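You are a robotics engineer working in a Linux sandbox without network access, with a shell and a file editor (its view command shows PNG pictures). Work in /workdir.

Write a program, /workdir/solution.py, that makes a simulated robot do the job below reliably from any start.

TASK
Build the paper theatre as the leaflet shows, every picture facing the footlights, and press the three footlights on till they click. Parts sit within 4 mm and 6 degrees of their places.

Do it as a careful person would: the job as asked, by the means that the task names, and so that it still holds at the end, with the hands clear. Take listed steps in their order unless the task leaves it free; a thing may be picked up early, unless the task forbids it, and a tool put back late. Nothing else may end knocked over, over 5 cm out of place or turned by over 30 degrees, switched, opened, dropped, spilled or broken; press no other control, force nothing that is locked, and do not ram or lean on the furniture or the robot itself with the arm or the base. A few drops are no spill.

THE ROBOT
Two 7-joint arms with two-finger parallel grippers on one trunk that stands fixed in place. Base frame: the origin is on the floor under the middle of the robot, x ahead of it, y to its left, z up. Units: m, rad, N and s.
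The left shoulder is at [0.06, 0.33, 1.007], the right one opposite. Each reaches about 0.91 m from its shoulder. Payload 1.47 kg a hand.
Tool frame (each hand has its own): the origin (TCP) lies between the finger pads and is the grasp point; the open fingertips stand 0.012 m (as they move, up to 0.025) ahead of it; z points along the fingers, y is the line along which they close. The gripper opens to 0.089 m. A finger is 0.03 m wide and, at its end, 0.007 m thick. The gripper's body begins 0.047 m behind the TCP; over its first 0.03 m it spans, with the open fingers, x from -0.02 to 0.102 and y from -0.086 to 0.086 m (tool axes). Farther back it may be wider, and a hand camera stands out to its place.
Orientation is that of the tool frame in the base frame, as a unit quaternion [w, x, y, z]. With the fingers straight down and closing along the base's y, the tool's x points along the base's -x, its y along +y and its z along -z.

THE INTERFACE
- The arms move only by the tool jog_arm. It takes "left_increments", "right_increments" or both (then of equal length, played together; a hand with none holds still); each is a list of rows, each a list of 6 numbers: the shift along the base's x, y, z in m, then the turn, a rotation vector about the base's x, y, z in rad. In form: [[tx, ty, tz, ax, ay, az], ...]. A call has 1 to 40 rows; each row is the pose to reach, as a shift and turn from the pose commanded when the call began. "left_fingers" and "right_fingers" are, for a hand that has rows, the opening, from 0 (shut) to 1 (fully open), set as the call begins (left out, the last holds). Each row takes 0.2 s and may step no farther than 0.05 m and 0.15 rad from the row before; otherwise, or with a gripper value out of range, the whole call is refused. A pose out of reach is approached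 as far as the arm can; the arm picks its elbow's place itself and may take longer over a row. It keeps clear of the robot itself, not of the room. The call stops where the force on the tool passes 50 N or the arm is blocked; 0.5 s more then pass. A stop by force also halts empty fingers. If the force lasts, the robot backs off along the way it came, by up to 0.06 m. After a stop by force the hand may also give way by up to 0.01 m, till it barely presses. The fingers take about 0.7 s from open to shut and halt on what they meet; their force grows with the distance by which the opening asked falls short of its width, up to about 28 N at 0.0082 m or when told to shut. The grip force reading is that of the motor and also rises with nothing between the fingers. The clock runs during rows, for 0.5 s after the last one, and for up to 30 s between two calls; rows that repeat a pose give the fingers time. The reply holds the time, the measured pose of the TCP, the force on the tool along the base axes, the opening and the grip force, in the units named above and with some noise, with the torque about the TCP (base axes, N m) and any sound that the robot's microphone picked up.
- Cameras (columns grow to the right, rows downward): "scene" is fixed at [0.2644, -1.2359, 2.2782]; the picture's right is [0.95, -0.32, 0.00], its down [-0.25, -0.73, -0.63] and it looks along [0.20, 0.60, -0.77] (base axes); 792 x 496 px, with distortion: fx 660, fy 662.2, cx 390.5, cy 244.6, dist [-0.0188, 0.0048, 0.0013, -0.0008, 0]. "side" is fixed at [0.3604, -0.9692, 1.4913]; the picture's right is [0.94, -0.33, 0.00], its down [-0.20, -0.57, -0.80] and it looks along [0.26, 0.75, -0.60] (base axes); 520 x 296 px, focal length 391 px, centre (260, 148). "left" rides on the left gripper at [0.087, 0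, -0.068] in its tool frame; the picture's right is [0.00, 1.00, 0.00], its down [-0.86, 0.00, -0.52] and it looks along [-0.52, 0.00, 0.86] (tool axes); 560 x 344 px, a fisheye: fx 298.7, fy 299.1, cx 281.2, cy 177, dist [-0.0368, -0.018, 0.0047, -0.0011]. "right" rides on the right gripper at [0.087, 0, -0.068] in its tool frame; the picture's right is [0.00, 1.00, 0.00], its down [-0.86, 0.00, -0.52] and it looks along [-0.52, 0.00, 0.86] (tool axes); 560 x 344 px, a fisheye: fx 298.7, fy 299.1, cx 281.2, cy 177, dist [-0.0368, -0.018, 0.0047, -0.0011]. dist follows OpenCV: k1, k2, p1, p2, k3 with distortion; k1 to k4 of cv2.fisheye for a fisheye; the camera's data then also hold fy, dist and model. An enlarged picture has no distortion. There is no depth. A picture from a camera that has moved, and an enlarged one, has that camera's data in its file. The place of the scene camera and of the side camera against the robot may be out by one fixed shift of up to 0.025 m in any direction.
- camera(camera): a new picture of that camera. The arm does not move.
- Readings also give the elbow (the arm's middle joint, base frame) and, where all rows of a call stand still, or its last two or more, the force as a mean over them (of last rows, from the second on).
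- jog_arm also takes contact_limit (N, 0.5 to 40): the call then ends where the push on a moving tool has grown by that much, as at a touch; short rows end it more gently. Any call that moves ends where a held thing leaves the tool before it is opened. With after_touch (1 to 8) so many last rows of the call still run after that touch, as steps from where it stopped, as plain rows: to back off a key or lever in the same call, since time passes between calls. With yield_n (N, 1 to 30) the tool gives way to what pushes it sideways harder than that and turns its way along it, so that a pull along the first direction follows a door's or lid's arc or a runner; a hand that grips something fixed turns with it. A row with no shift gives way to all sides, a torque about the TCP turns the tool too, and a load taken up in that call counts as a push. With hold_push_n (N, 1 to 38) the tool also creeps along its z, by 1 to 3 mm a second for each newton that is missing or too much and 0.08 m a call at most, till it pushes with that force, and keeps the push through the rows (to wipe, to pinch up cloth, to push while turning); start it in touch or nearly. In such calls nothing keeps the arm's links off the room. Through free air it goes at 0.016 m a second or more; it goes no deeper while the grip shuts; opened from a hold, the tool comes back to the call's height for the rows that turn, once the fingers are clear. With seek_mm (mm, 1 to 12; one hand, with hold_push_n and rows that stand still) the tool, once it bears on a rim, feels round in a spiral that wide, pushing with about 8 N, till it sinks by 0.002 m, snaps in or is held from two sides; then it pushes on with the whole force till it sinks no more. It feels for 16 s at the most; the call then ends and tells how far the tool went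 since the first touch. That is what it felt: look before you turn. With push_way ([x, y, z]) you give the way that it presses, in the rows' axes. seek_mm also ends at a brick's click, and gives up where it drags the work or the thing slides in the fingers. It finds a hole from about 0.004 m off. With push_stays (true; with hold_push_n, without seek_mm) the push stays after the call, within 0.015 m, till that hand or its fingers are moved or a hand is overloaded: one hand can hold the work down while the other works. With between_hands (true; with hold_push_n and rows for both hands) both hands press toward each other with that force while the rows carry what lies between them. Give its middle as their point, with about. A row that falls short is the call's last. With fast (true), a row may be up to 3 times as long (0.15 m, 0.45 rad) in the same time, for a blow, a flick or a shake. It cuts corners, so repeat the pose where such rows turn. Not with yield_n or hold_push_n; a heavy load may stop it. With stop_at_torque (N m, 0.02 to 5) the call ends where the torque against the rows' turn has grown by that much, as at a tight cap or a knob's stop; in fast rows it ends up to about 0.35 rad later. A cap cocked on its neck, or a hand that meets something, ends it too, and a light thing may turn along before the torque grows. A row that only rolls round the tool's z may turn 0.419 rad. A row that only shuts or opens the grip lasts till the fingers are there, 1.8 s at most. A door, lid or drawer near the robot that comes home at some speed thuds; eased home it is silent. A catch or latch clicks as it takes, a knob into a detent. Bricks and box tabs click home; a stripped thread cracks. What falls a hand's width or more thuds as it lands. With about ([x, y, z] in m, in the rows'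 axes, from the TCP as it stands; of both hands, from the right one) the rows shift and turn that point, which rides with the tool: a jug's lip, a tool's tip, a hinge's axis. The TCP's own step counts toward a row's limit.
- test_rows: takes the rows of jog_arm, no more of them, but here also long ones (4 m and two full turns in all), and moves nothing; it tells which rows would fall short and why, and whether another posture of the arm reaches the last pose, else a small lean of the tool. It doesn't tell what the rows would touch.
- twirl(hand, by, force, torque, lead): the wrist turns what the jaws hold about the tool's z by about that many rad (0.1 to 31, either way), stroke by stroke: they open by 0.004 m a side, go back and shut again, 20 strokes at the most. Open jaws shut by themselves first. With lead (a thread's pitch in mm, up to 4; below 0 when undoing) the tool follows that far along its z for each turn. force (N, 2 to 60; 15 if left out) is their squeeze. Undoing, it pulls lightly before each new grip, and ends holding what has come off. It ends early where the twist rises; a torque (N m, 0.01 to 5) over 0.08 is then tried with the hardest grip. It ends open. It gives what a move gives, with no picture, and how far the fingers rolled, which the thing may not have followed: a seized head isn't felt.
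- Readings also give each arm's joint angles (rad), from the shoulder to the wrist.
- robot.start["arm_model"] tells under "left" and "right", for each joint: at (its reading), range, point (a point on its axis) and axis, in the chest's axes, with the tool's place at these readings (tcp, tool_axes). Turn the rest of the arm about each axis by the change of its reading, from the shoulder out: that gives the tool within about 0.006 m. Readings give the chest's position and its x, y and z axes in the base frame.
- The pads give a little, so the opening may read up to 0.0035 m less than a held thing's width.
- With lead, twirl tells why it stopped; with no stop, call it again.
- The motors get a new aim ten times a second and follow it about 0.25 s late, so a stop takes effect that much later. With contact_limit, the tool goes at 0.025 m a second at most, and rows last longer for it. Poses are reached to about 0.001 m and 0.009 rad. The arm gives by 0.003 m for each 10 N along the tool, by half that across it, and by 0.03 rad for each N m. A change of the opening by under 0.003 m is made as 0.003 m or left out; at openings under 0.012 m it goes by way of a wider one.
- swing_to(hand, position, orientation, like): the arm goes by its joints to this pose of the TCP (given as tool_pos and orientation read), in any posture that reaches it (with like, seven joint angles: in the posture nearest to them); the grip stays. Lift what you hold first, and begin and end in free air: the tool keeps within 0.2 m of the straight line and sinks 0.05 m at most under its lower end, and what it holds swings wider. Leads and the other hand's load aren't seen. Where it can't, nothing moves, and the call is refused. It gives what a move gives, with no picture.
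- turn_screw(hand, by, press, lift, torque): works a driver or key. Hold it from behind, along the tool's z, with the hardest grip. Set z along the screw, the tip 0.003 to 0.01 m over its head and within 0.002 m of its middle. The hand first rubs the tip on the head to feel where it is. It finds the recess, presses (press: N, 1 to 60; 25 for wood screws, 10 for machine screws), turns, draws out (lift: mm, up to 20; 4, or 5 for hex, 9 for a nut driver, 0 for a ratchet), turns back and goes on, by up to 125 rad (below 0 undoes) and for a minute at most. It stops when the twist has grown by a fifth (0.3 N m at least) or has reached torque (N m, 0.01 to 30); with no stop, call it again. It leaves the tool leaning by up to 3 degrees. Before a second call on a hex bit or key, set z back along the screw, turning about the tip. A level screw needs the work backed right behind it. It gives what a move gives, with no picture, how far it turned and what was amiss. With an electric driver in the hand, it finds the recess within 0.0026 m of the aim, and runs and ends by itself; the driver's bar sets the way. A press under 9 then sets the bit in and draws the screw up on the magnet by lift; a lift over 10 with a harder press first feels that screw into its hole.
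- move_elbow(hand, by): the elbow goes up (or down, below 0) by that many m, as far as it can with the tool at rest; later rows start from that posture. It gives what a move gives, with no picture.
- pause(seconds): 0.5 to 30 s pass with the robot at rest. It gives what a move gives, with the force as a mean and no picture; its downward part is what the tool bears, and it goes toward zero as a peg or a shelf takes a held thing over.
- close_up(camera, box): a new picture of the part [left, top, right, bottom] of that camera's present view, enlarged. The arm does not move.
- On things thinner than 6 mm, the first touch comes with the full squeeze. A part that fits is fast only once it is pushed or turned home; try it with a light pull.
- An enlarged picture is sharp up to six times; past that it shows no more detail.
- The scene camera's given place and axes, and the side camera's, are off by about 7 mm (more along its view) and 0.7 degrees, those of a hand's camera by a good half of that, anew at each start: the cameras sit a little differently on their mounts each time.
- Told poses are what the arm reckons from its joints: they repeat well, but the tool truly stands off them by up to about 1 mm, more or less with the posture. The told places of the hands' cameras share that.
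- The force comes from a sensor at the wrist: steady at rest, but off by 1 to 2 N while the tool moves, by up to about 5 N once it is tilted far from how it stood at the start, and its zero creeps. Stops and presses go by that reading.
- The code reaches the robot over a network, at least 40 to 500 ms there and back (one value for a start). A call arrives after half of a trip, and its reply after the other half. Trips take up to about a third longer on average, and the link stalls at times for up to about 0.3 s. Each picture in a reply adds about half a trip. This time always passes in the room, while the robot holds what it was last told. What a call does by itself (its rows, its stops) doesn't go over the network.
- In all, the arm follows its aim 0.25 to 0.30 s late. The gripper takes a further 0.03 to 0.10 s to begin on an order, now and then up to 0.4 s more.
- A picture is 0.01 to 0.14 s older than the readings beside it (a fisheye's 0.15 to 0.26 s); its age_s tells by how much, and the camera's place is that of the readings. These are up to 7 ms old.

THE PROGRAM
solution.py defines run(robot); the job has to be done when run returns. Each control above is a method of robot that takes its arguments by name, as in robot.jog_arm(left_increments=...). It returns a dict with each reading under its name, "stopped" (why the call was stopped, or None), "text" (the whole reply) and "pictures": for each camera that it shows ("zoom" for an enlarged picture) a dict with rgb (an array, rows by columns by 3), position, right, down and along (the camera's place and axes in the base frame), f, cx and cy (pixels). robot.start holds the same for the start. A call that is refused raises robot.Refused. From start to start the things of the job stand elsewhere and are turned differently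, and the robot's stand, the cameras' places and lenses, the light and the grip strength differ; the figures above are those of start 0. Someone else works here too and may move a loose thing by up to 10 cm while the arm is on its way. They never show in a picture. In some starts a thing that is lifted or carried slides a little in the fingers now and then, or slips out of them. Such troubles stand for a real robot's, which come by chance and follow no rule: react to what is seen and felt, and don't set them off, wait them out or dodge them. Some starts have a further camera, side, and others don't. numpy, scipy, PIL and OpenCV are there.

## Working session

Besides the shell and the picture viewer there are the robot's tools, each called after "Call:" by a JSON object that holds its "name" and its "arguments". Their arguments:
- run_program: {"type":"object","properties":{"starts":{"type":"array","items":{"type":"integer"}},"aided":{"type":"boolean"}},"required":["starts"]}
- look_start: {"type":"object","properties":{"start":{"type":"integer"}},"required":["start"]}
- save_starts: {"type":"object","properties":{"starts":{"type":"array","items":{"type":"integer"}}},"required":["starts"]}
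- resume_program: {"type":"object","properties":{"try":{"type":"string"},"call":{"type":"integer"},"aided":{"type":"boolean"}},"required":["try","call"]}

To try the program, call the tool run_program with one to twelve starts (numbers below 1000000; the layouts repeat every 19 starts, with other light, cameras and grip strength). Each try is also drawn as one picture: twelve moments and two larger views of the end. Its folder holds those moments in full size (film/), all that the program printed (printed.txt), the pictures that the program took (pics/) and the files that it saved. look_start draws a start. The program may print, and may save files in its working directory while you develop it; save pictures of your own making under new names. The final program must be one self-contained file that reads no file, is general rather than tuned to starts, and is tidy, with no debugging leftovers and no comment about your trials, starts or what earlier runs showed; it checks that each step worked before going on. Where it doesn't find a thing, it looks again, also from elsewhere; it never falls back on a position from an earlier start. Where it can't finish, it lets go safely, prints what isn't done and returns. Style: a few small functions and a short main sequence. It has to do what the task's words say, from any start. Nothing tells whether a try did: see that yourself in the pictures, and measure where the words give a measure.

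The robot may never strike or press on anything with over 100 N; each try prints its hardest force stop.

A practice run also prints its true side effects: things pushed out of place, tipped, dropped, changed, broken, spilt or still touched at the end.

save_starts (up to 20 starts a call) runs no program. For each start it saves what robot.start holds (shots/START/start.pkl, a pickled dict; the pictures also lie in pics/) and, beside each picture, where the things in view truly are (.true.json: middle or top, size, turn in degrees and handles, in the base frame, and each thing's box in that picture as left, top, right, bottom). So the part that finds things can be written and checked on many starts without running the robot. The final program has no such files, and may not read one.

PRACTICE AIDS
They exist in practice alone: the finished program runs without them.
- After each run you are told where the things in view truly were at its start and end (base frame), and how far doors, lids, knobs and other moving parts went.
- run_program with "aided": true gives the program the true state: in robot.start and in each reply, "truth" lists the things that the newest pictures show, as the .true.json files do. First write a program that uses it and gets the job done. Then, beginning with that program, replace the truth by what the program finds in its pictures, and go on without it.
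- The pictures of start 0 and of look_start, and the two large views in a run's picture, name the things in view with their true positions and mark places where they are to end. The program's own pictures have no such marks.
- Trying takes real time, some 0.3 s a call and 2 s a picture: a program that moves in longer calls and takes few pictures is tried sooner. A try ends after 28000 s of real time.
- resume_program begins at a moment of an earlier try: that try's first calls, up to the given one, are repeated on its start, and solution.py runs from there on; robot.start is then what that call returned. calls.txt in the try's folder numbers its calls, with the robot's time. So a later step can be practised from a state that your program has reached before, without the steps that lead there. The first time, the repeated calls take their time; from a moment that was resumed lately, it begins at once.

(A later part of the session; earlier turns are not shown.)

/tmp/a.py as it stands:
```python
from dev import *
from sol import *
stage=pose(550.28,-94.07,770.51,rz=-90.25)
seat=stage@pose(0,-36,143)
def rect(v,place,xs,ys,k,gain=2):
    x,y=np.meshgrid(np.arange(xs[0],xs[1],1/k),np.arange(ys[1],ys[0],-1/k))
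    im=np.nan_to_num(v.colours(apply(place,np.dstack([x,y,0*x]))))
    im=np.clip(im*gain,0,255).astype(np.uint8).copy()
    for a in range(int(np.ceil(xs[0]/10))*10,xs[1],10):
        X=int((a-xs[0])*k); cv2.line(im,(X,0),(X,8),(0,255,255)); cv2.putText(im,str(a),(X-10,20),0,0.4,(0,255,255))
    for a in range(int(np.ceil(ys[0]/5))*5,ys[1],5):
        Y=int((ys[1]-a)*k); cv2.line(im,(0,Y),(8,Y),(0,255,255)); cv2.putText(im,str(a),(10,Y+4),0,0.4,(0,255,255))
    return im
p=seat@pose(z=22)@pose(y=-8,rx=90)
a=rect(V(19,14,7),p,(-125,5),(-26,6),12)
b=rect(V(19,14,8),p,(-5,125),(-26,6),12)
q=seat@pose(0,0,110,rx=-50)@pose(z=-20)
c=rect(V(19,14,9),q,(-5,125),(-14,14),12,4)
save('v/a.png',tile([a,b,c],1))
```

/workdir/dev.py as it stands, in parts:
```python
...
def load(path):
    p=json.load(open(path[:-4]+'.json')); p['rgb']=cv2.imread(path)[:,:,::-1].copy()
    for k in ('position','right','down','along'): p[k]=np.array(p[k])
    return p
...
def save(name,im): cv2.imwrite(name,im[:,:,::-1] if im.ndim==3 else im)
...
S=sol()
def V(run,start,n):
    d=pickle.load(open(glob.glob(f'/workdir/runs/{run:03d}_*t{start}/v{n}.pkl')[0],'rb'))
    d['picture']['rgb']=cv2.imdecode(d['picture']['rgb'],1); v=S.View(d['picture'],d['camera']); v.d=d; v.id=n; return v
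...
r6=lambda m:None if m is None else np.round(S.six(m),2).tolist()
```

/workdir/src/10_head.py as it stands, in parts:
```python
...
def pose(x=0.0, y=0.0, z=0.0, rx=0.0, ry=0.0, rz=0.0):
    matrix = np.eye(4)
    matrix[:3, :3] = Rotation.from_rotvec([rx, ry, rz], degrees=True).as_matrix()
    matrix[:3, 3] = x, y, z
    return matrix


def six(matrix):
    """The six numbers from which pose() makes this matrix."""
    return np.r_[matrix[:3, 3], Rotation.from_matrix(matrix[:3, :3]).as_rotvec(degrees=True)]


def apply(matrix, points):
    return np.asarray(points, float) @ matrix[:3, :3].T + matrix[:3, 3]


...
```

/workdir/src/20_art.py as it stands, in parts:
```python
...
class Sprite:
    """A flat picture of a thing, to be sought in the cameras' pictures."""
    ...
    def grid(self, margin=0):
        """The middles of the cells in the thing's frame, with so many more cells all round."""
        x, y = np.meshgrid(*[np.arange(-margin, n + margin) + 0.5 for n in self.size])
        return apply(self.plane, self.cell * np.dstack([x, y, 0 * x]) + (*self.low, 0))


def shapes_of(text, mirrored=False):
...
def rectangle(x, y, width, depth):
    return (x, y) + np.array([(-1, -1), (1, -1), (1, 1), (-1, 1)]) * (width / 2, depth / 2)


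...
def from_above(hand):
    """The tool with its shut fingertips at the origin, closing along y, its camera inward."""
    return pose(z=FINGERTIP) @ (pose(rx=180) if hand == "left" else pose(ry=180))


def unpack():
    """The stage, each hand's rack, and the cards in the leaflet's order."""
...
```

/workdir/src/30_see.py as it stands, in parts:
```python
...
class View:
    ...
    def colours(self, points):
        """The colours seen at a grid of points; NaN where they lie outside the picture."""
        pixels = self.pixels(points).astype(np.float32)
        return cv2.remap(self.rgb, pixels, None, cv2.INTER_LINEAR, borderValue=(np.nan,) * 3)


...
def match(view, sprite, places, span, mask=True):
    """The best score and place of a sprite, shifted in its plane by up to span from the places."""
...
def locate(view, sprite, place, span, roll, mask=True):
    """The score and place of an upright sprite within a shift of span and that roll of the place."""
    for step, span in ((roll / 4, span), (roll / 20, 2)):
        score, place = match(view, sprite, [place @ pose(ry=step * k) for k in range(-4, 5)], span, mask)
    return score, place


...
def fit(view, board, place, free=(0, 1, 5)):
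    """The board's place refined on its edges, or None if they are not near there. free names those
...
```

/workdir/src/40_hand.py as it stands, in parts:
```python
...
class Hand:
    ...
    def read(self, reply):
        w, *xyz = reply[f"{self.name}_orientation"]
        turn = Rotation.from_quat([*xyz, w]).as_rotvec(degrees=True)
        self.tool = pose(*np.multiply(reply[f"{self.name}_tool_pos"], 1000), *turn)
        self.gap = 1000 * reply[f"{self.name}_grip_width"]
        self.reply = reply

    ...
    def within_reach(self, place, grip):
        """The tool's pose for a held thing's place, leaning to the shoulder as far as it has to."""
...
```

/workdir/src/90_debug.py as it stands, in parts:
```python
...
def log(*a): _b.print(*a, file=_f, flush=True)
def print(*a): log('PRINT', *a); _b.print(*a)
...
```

View /workdir/v/a.png

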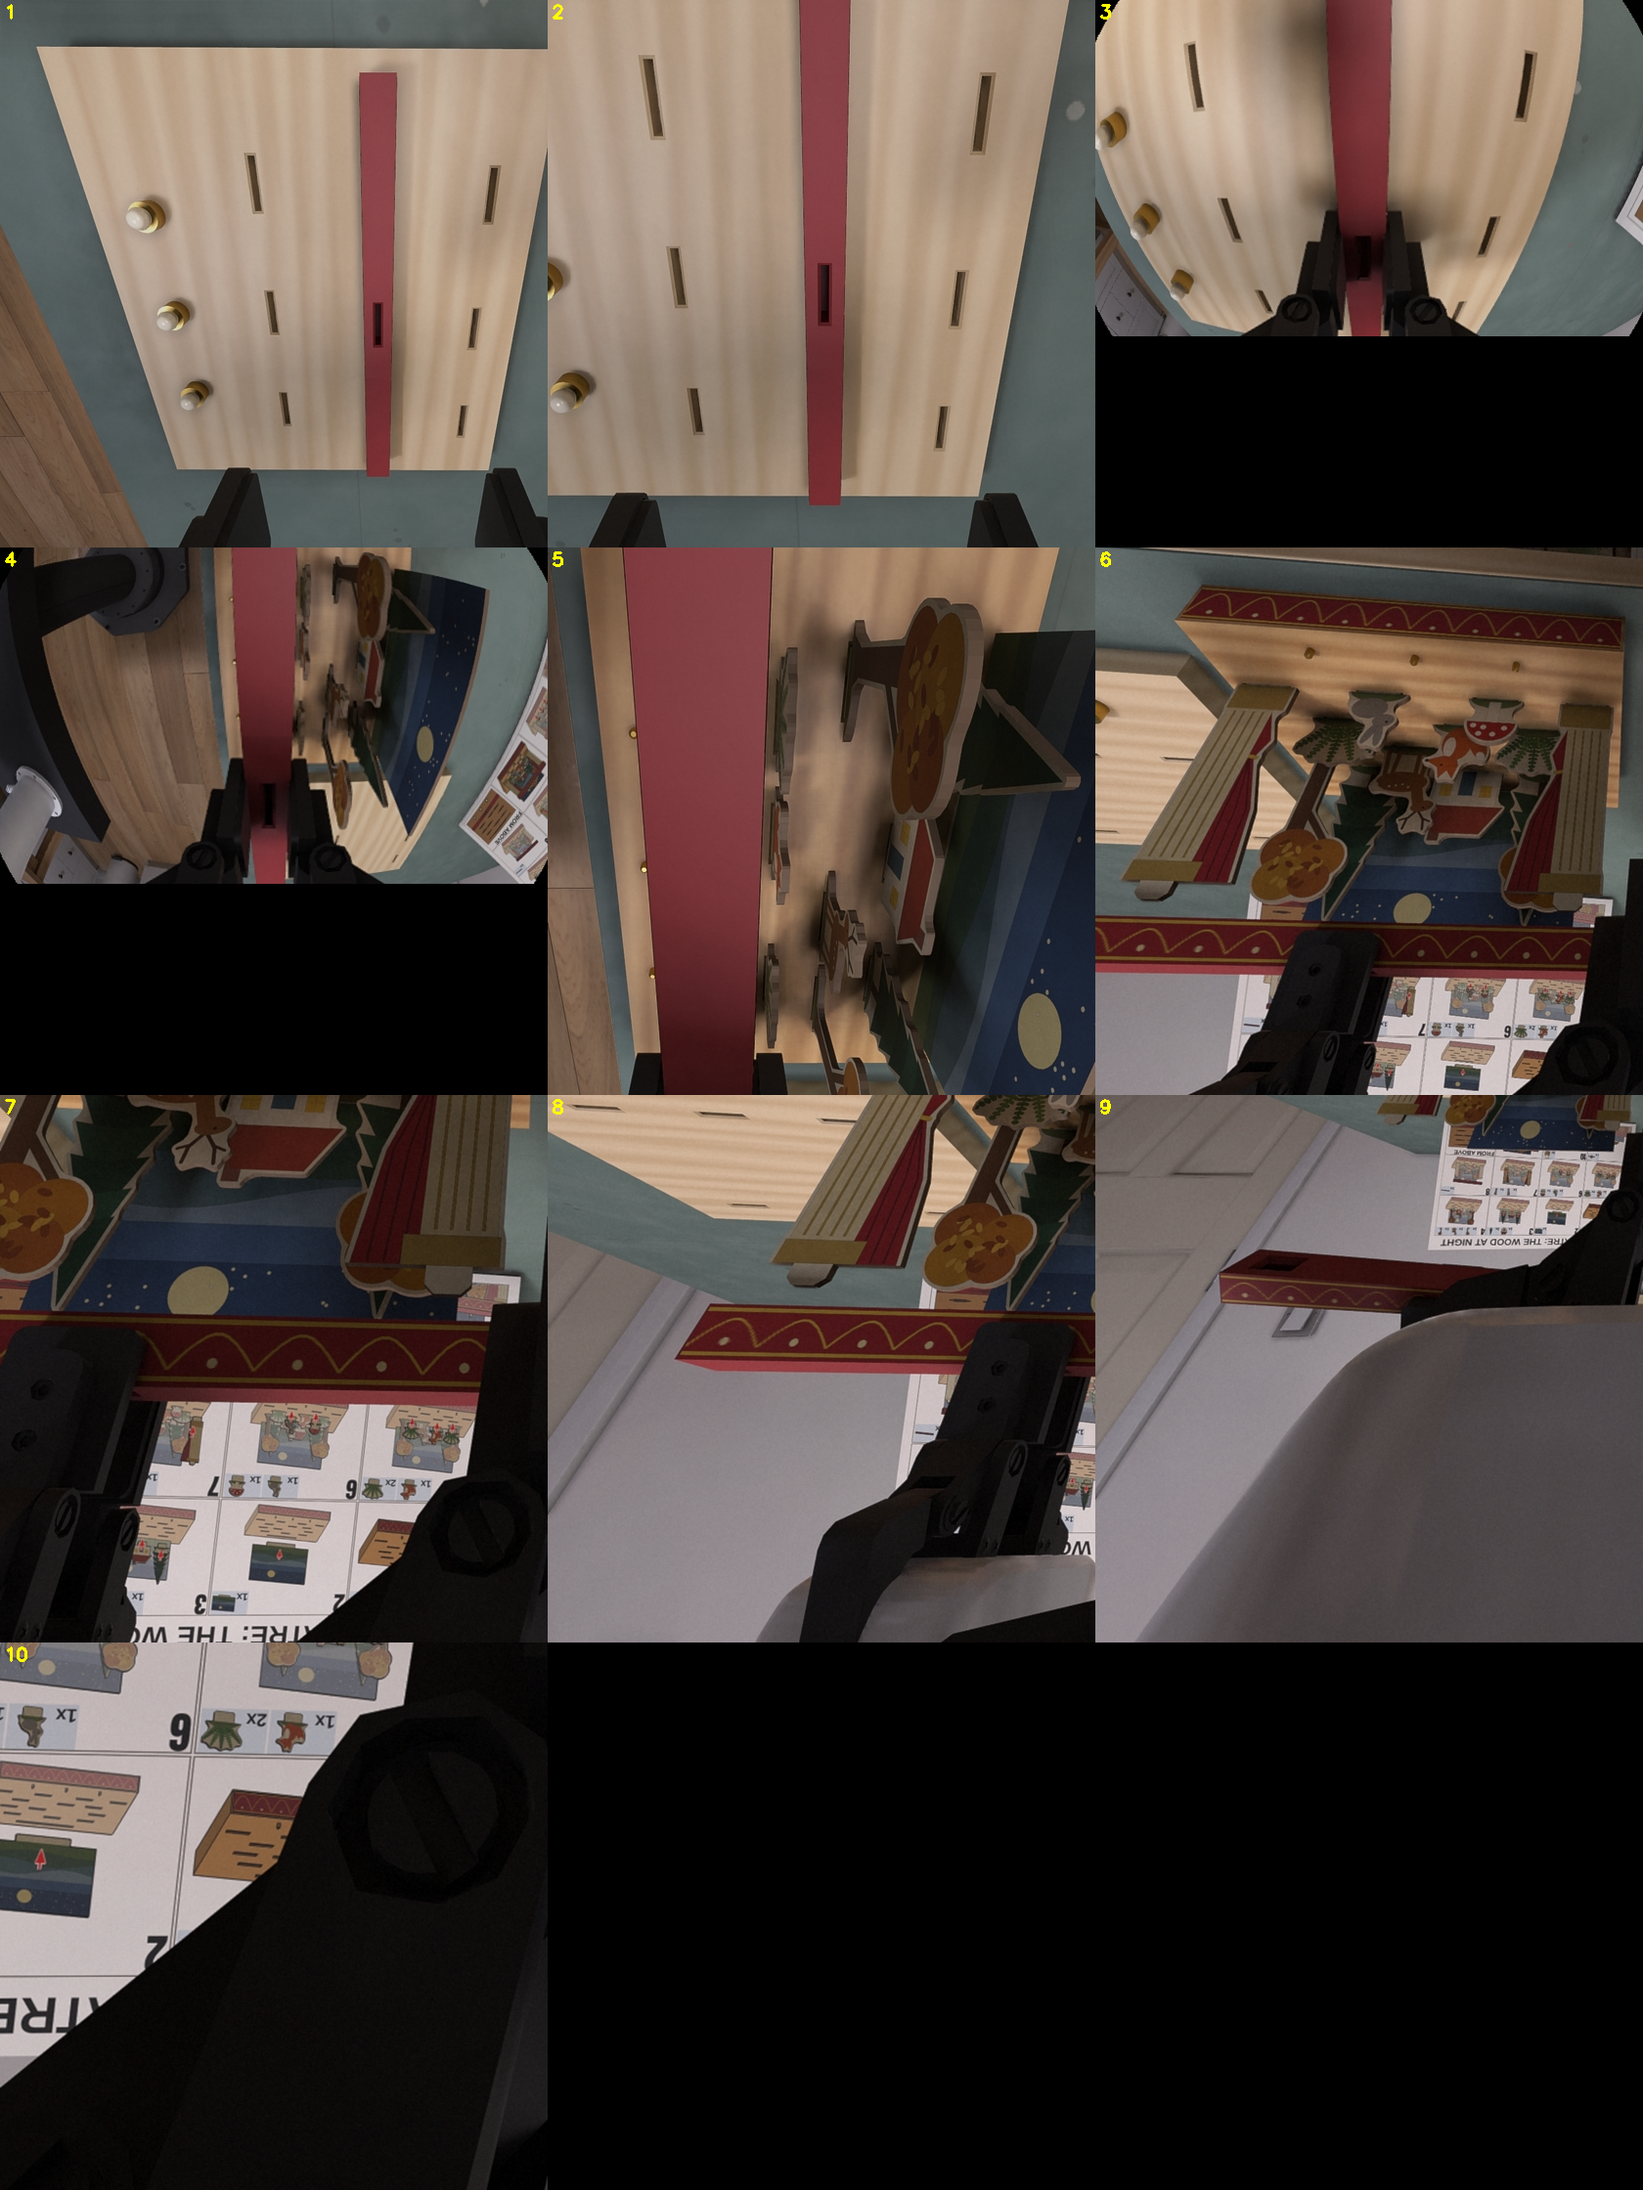

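```bash
cd /workdir && cat >> dev.py <<'E'
def rect(v,place,xs,ys,k,gain=2,tick=10):
    x,y=np.meshgrid(np.arange(xs[0],xs[1],1/k),np.arange(ys[1],ys[0],-1/k))
    im=np.nan_to_num(v.colours(S.apply(place,np.dstack([x,y,0*x]))))
    im=np.clip(im*gain,0,255).astype(np.uint8).copy()
    for a in range(int(np.ceil(xs[0]/tick))*tick,xs[1],tick):
        X=int((a-xs[0])*k); cv2.line(im,(X,0),(X,8),(0,255,255)); cv2.putText(im,str(a),(X-10,20),0,0.4,(0,255,255))
    for a in range(int(np.ceil(ys[0]/5))*5,ys[1],5):
        Y=int((ys[1]-a)*k); cv2.line(im,(0,Y),(8,Y),(0,255,255)); cv2.putText(im,str(a),(10,Y+4),0,0.4,(0,255,255))
    return im
E
python3 - < /tmp/a.py && echo ok
```

```text
ok
```

View /workdir/v/a.png

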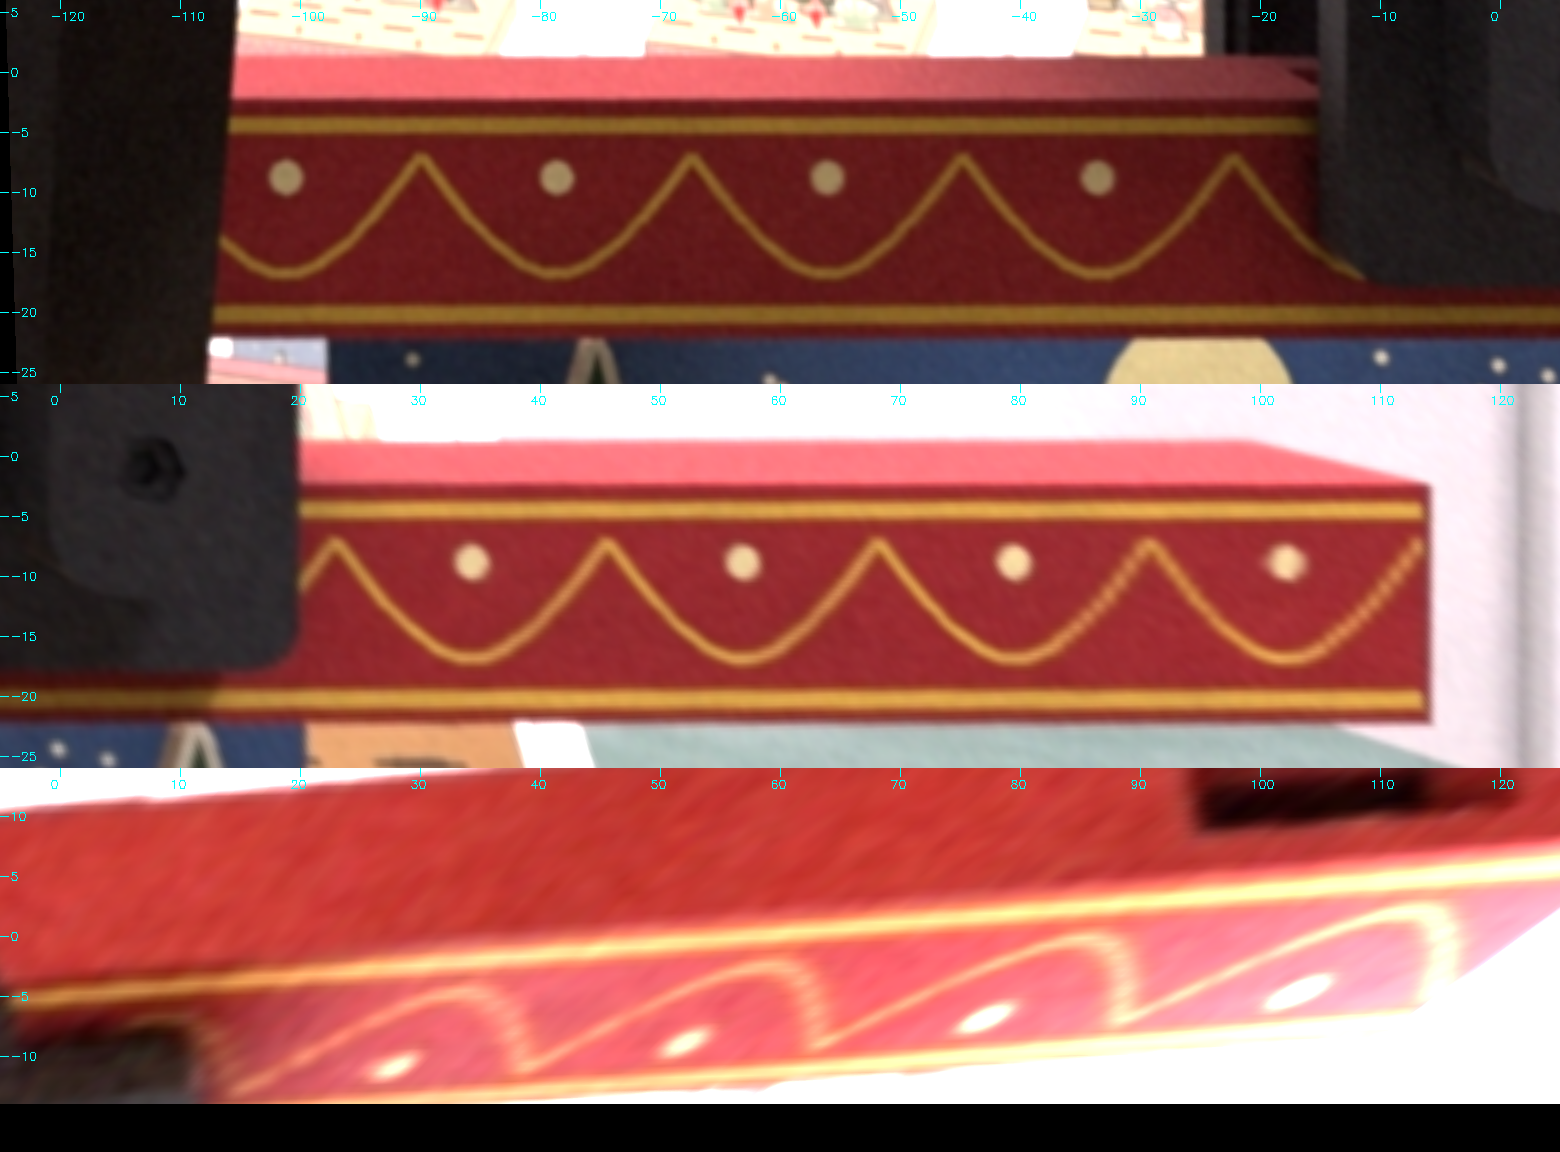

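```bash
cd /workdir && python3 - <<'E'
from dev import *
from sol import *
class R: start=pickle.load(open('shots/14/start.pkl','rb'))
h=Hand(R,'right')
stage=pose(550.28,-94.07,770.51,rz=-90.25)
seat=stage@pose(0,-36,143)
grip=pose(0,0,-15)@from_above('right')
q=h.within_reach(seat@pose(0,0,110,rx=-50),grip)@inv(grip)@pose(z=-20.8)
c=rect(V(19,14,9),q,(65,125),(-14,14),20,4,5)
save('v/a.png',c)
E
```

```text
(no output)
```

View /workdir/v/a.png

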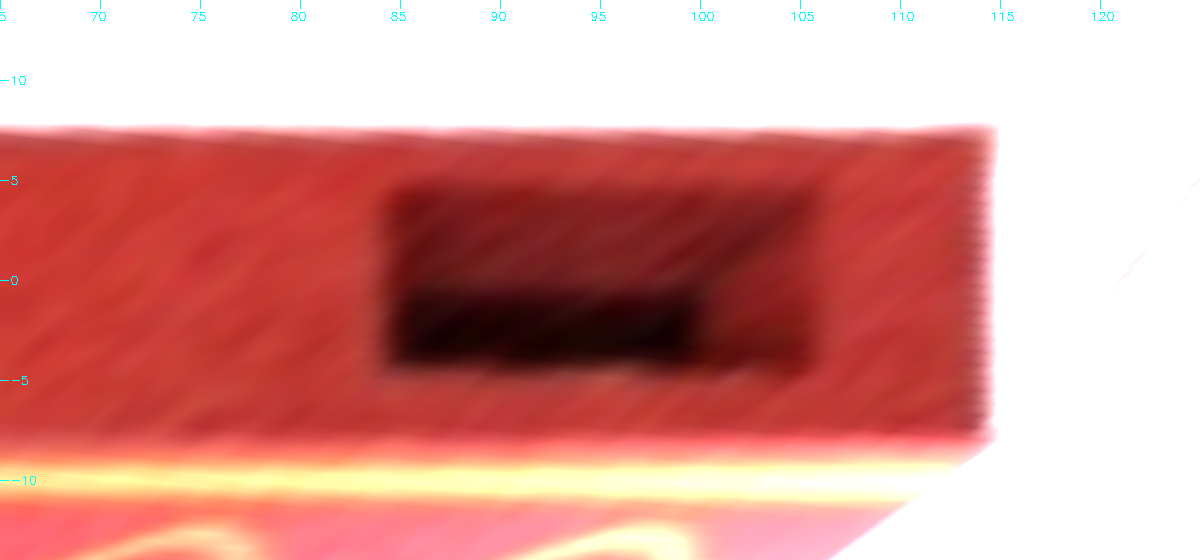

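```bash
cd /workdir && cat > ik.py <<'E'
from dev import *
from sol import *
ST=pickle.load(open('/workdir/shots/14/start.pkl','rb'))
def fk(name,q,allp=False):
    m=ST['arm_model'][name]; T=np.eye(4); P=[]
    for a,p,ax,v in zip(m['at'],m['point'],m['axis'],q):
        p=np.array(p)*1000; P.append(apply(T,p)+(0,0,1007))
        T=T@pose(*p,*np.degrees(v-a)*np.array(ax))@pose(*-p)
    t=np.eye(4); t[:3,3]=np.array(m['tcp'])*1000; t[:3,:3]=Rotation.from_matrix(np.array(m['tool_axes']).T).as_matrix()
    out=pose(z=1007)@T@t
    return (out,P) if allp else out
def ik(name,tool,q0=(0,-0.6,0,2.3,0,1.4,-1)):
    r=np.array(ST['arm_model'][name]['range']); q0=np.array(q0,float)
    s=least_squares(lambda q:np.r_[six(inv(tool)@fk(name,q))*(1,1,1,4,4,4),0.3*(q-q0)],q0,bounds=r.T)
    return s.x,norm(s.fun[:6])
E
python3 - <<'E'
from ik import *
m=ST['arm_model']['right']
for k in m: print(k,m[k])
for x,y in((438,-94),(483,-94),(438,-180),(483,-20),(520,-180)):
  for lean in (45,55):
    for psi in (0,15,30):
        tool=pose(x,y,775,rz=-90)@pose(rz=-90+psi)@pose(ry=lean)@from_above('right')
        q,e=ik('right',tool); print(x,y,lean,psi,np.round(q,2),round(e,1),np.round(fk('right',q,1)[1][4]))
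import design
print([np.round(l['S'][:2,3]).tolist() for l in design.LAY])
E
```

```text
at [1.70344, -0.71175, -1.01212, 1.92632, -0.5887, 1.63276, -2.35986]
range [[-3.05433, 3.05433], [-2.02458, 2.05949], [-3.05433, 3.05433], [-0.05236, 3.15905], [-3.05433, 3.05433], [-1.65806, 3.10669], [-3.05433, 3.05433]]
point [[0.06, -0.33, 0.0], [0.06, -0.33, 0.0], [0.0853, -0.5197, 0.2219], [0.1267, -0.4929, 0.24], [0.3967, -0.2853, 0.3253], [0.3967, -0.2853, 0.3253], [0.4506, -0.2318, 0.2282]]
axis [[0.0, 0.0, 1.0], [-0.9912, -0.1323, 0.0], [0.0864, -0.6474, 0.7572], [-0.6103, 0.5664, 0.5538], [0.7081, 0.7035, 0.061], [-0.7048, 0.7095, -0.0004], [-0.0003, -0.0009, -1.0]]
slides [False, False, False, False, False, False, False]
tcp [0.4505, -0.2319, 0.0784]
tool_axes [[-1.0, -0.0003, 0.0003], [-0.0003, 1.0, -0.0009], [-0.0003, -0.0009, -1.0]]
438 -94 45 0 [ 0.9   0.46  0.17  2.61  1.16 -0.82 -0.15] 0.0 [193. -82. 914.]
438 -94 45 15 [ 0.62  0.4   0.26  2.78  0.66 -0.87 -0.08] 0.0 [ 199. -151.  913.]
438 -94 45 30 [ 0.27  0.39  0.35  2.86  0.19 -0.89 -0.16] 0.0 [ 220. -206.  914.]
438 -94 55 0 [ 0.97  0.62  0.13  2.62  1.06 -1.07  0.05] 0.0 [172. -98. 868.]
438 -94 55 15 [ 0.66  0.62  0.23  2.77  0.59 -1.23  0.02] 0.0 [ 182. -165.  868.]
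438 -94 55 30 [ 0.26  0.64  0.34  2.84  0.13 -1.28 -0.19] 0.0 [ 201. -214.  870.]
483 -94 45 0 [ 0.83  0.49  0.12  2.51  1.09 -0.76 -0.22] 0.0 [239. -77. 914.]
483 -94 45 15 [ 0.54  0.43  0.23  2.68  0.59 -0.8  -0.15] 0.0 [ 243. -147.  914.]
483 -94 45 30 [ 0.17  0.43  0.36  2.74  0.12 -0.8  -0.2 ] 0.0 [ 263. -203.  914.]
483 -94 55 0 [ 0.87  0.63  0.11  2.53  0.97 -1.03 -0.02] 0.0 [217. -92. 868.]
483 -94 55 15 [ 0.54  0.62  0.23  2.68  0.5  -1.15 -0.06] 0.0 [ 225. -159.  868.]
483 -94 55 30 [ 0.16  0.63  0.35  2.74  0.06 -1.16 -0.23] 0.0 [ 245. -211.  870.]
438 -180 45 0 [ 0.61  0.38  0.21  2.87  0.8  -0.91  0.02] 0.0 [ 192. -182.  913.]
438 -180 45 15 [ 0.27  0.37  0.27  2.97  0.3  -0.98 -0.05] 0.0 [ 200. -240.  913.]
438 -180 45 30 [-0.12  0.37  0.33  2.98 -0.19 -0.93 -0.21] 0.0 [ 218. -289.  914.]
438 -180 55 0 [ 0.68  0.61  0.16  2.85  0.74 -1.25  0.18] 0.0 [ 173. -193.  869.]
438 -180 55 15 [ 0.27  0.66  0.25  2.93  0.26 -1.41 -0.05] 0.0 [ 180. -245.  868.]
438 -180 55 30 [ 2.12 -1.36 -2.01  2.96  0.17 -1.29 -1.42] 0.0 [ 202. -229.  921.]
483 -20 45 0 [ 0.97  0.6   0.11  2.22  1.4  -0.74 -0.47] 0.0 [243.  15. 919.]
483 -20 45 15 [ 0.81  0.51  0.16  2.47  0.87 -0.72 -0.26] 0.0 [242. -64. 915.]
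483 -20 45 30 [ 0.46  0.48  0.31  2.59  0.38 -0.73 -0.24] 0.0 [ 263. -127.  915.]
483 -20 55 0 [ 1.05  0.71  0.07  2.27  1.22 -0.94 -0.2 ] 0.0 [218.  -5. 870.]
483 -20 55 15 [ 0.79  0.65  0.18  2.49  0.73 -1.03 -0.11] 0.0 [224. -81. 869.]
483 -20 55 30 [ 0.44  0.65  0.32  2.6   0.28 -1.08 -0.2 ] 0.0 [ 246. -140.  870.]
520 -180 45 0 [ 0.49  0.44  0.14  2.65  0.7  -0.78 -0.12] 0.0 [ 275. -171.  914.]
520 -180 45 15 [ 0.13  0.42  0.27  2.74  0.22 -0.8  -0.15] 0.0 [ 280. -233.  914.]
520 -180 45 30 [ 0.69  0.22 -0.37  2.46  2.56  0.36 -2.68] 0.0 [ 378. -222. 1015.]
520 -180 55 0 [ 0.49  0.61  0.14  2.66  0.61 -1.11  0.01] 0.0 [ 254. -180.  868.]
520 -180 55 15 [ 0.12  0.62  0.26  2.73  0.16 -1.17 -0.15] 0.0 [ 261. -238.  869.]
520 -180 55 30 [-0.28  0.64  0.39  2.73 -0.28 -1.05 -0.33] 0.0 [ 279. -290.  872.]
[[595.0, -150.0], [595.0, -133.0], [545.0, -202.0], [595.0, -148.0], [595.0, -197.0], [595.0, -90.0], [595.0, 0.0], [595.0, -28.0], [545.0, -90.0], [595.0, -49.0], [545.0, -198.0], [545.0, -42.0], [595.0, -84.0], [545.0, -195.0], [545.0, -95.0], [595.0, -92.0], [545.0, -53.0], [545.0, -107.0], [595.0, -137.0]]
```

```bash
cd /workdir && for r in 014 015 016 017 018; do for d in runs/${r}_*; do echo -n "$(basename $d): "; grep -h '^HELD' $d/log.txt | python3 -c "
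import sys,re
for l in sys.stdin:
    x=eval(re.search(r'\[.*\]',l)[0]); n=' '.join(l.split(' [')[0].split()[1:-1])
    print((n[:9]+' %.1f,%.1f,%.1f |'%(x[0],x[2],x[4])) if abs(x[0])>2.5 or abs(x[2])>2.8 or abs(x[4])>2 else '.',end=' ')
print()"; done; done
```

```text
014_start0: . . 
014_start11: . . 
014_start2: . 
014_start7: . 
015_start0: . cottage -0.0,-3.0,-0.6 | . right pin -1.0,-3.5,-0.0 | 
015_start11: . . . right pin 1.0,-4.0,-0.0 | 
015_start8: . . . . . . . 
016_start0: . 
016_start3: . . . . . . . 
016_start8: . . . . . . . 
017_start17: . . . . . right oak -2.0,-6.5,0.6 | . fox -0.8,-3.0,-1.2 | . . . . . 
017_start4: backdrop -2.0,-4.0,0.0 | . left pine 2.0,-5.0,0.0 | . . right oak -1.0,-9.0,0.6 | 
017_start9: . . . right pin 1.0,-3.5,-0.0 | . . . . . . . . . 
018_start14: . . . . . . . . . . . . . . 
018_start15: . . . . . . . fox -2.5,0.1,2.4 | . . . . . . 
018_start4: 
```

```bash
cd /workdir && cat > x1.py <<'E'
def beam_sprite():
    x = np.linspace(-113, 113, 161)
    swags = np.c_[x, 15.3 - 9.9 * np.abs(np.sin(np.pi * x / 22.6))]
    dots = shapes_of(";".join(f"card {22.6 * k + 11.3},13.5 1.5,1.5" for k in range(-5, 5)))
    return Sprite([("red", rectangle(0, 10, 228, 20)), ("gold", rectangle(0, 2.1, 226, 1.5)), ("gold", rectangle(0, 17.9, 226, 1.5)),
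                   ("gold", np.vstack([swags + (0, 0.5), swags[::-1] - (0, 0.5)])), *dots], 0.5, pose(y=-8, rx=90))
def leans(stage_place, view):
    out=[]
    for c in unpack()[2][12:14]:
        up=stage_place@pose(*c.slot)
        s,seen=match(view,c.sprite,[up@pose(rx=a) for a in np.arange(-4,4.1,0.25)],3,c.sprite.grid()[...,2]>2)
        out.append((round(s,2),np.round(six(inv(up)@seen),2)[[0,2,3]].tolist()))
    return out
E
python3 - <<'E'
from dev import *
from sol import *
exec(open('x1.py').read())
import re
for run,st in ((18,14),(18,15),(17,17),(17,9),(19,14)):
    L=open(glob.glob(f'runs/{run:03d}_start{st}/log.txt')[0]).read().split('\n')
    ids=[i for i,l in enumerate(L) if 'front_view' in l and 'view ' in l][-4:]
    for i in ids:
        n=int(re.search(r'view (\d+)',L[i])[1]); sp=pose(*eval(re.search(r'\[.*?\]',L[i+1])[0]))
        v=V(run,st,n); stage=unpack()[0]; stage.holes={}
        seen=fit(v,stage,sp,(0,1,2,5))
        if seen is None: continue
        v.camera=sp@inv(seen)@v.camera
        print(run,st,n,v.d['hand'],leans(sp,v))
sp=pose(550.28,-94.07,770.51,rz=-90.25); p=sp@pose(0,-36,145)
b=beam_sprite(); s,seen=locate(v,b,p,10,4,np.abs(b.grid()[...,0])>24); print(s,r6(inv(p)@seen))
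E
```

```text
18 14 71 right [(0.4, [-2.0, 0.5, 3.5]), (0.35, [1.0, -2.99, 4.0])]
18 14 72 right [(0.87, [0.5, 0.5, 0.0]), (0.35, [1.0, -2.99, 4.0])]
18 14 75 left [(0.83, [1.0, 1.0, 0.75]), (0.46, [2.5, 3.0, 3.25])]
18 14 76 left [(0.83, [1.0, 0.5, 0.25]), (0.85, [-0.5, 0.0, -0.25])]
18 15 73 right [(0.41, [-3.0, -0.5, 1.0]), (0.35, [1.0, -2.99, 4.0])]
18 15 74 right [(0.86, [0.5, 0.0, -0.5]), (0.35, [1.0, -2.99, 4.0])]
18 15 77 left [(0.84, [0.5, 1.5, 1.5]), (0.46, [2.5, 2.99, 3.5])]
18 15 78 left [(0.83, [0.5, 1.5, 1.5]), (0.85, [0.0, 0.0, -1.0])]
17 17 69 right [(0.01, [3.0, -2.99, 4.0]), (0.34, [1.0, -2.99, 4.0])]
17 17 70 right [(0.04, [3.0, -2.99, 4.0]), (0.33, [1.0, -2.99, 4.0])]
17 17 73 right [(0.41, [-3.0, -0.5, 1.5]), (0.33, [1.0, -2.99, 4.0])]
17 17 74 right [(0.87, [0.0, 0.0, -0.25]), (0.33, [1.0, -2.99, 4.0])]
17 9 71 right [(-0.02, [3.0, -2.99, -4.0]), (0.33, [1.5, -2.99, 4.0])]
17 9 72 right [(0.01, [3.0, -2.99, 4.0]), (0.32, [1.5, -2.99, 4.0])]
17 9 75 right [(0.42, [-3.0, -1.0, 0.5]), (0.32, [1.0, -2.99, 4.0])]
17 9 76 right [(0.87, [-0.5, 0.0, -0.5]), (0.32, [1.0, -2.99, 4.0])]
19 14 6 left [(0.86, [1.0, 0.5, 0.0]), (0.87, [-0.5, 0.0, -0.25])]
0.5178379416465759 [1.0, 0.0, -2.0, 0.0, 0.0, -0.0]
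```

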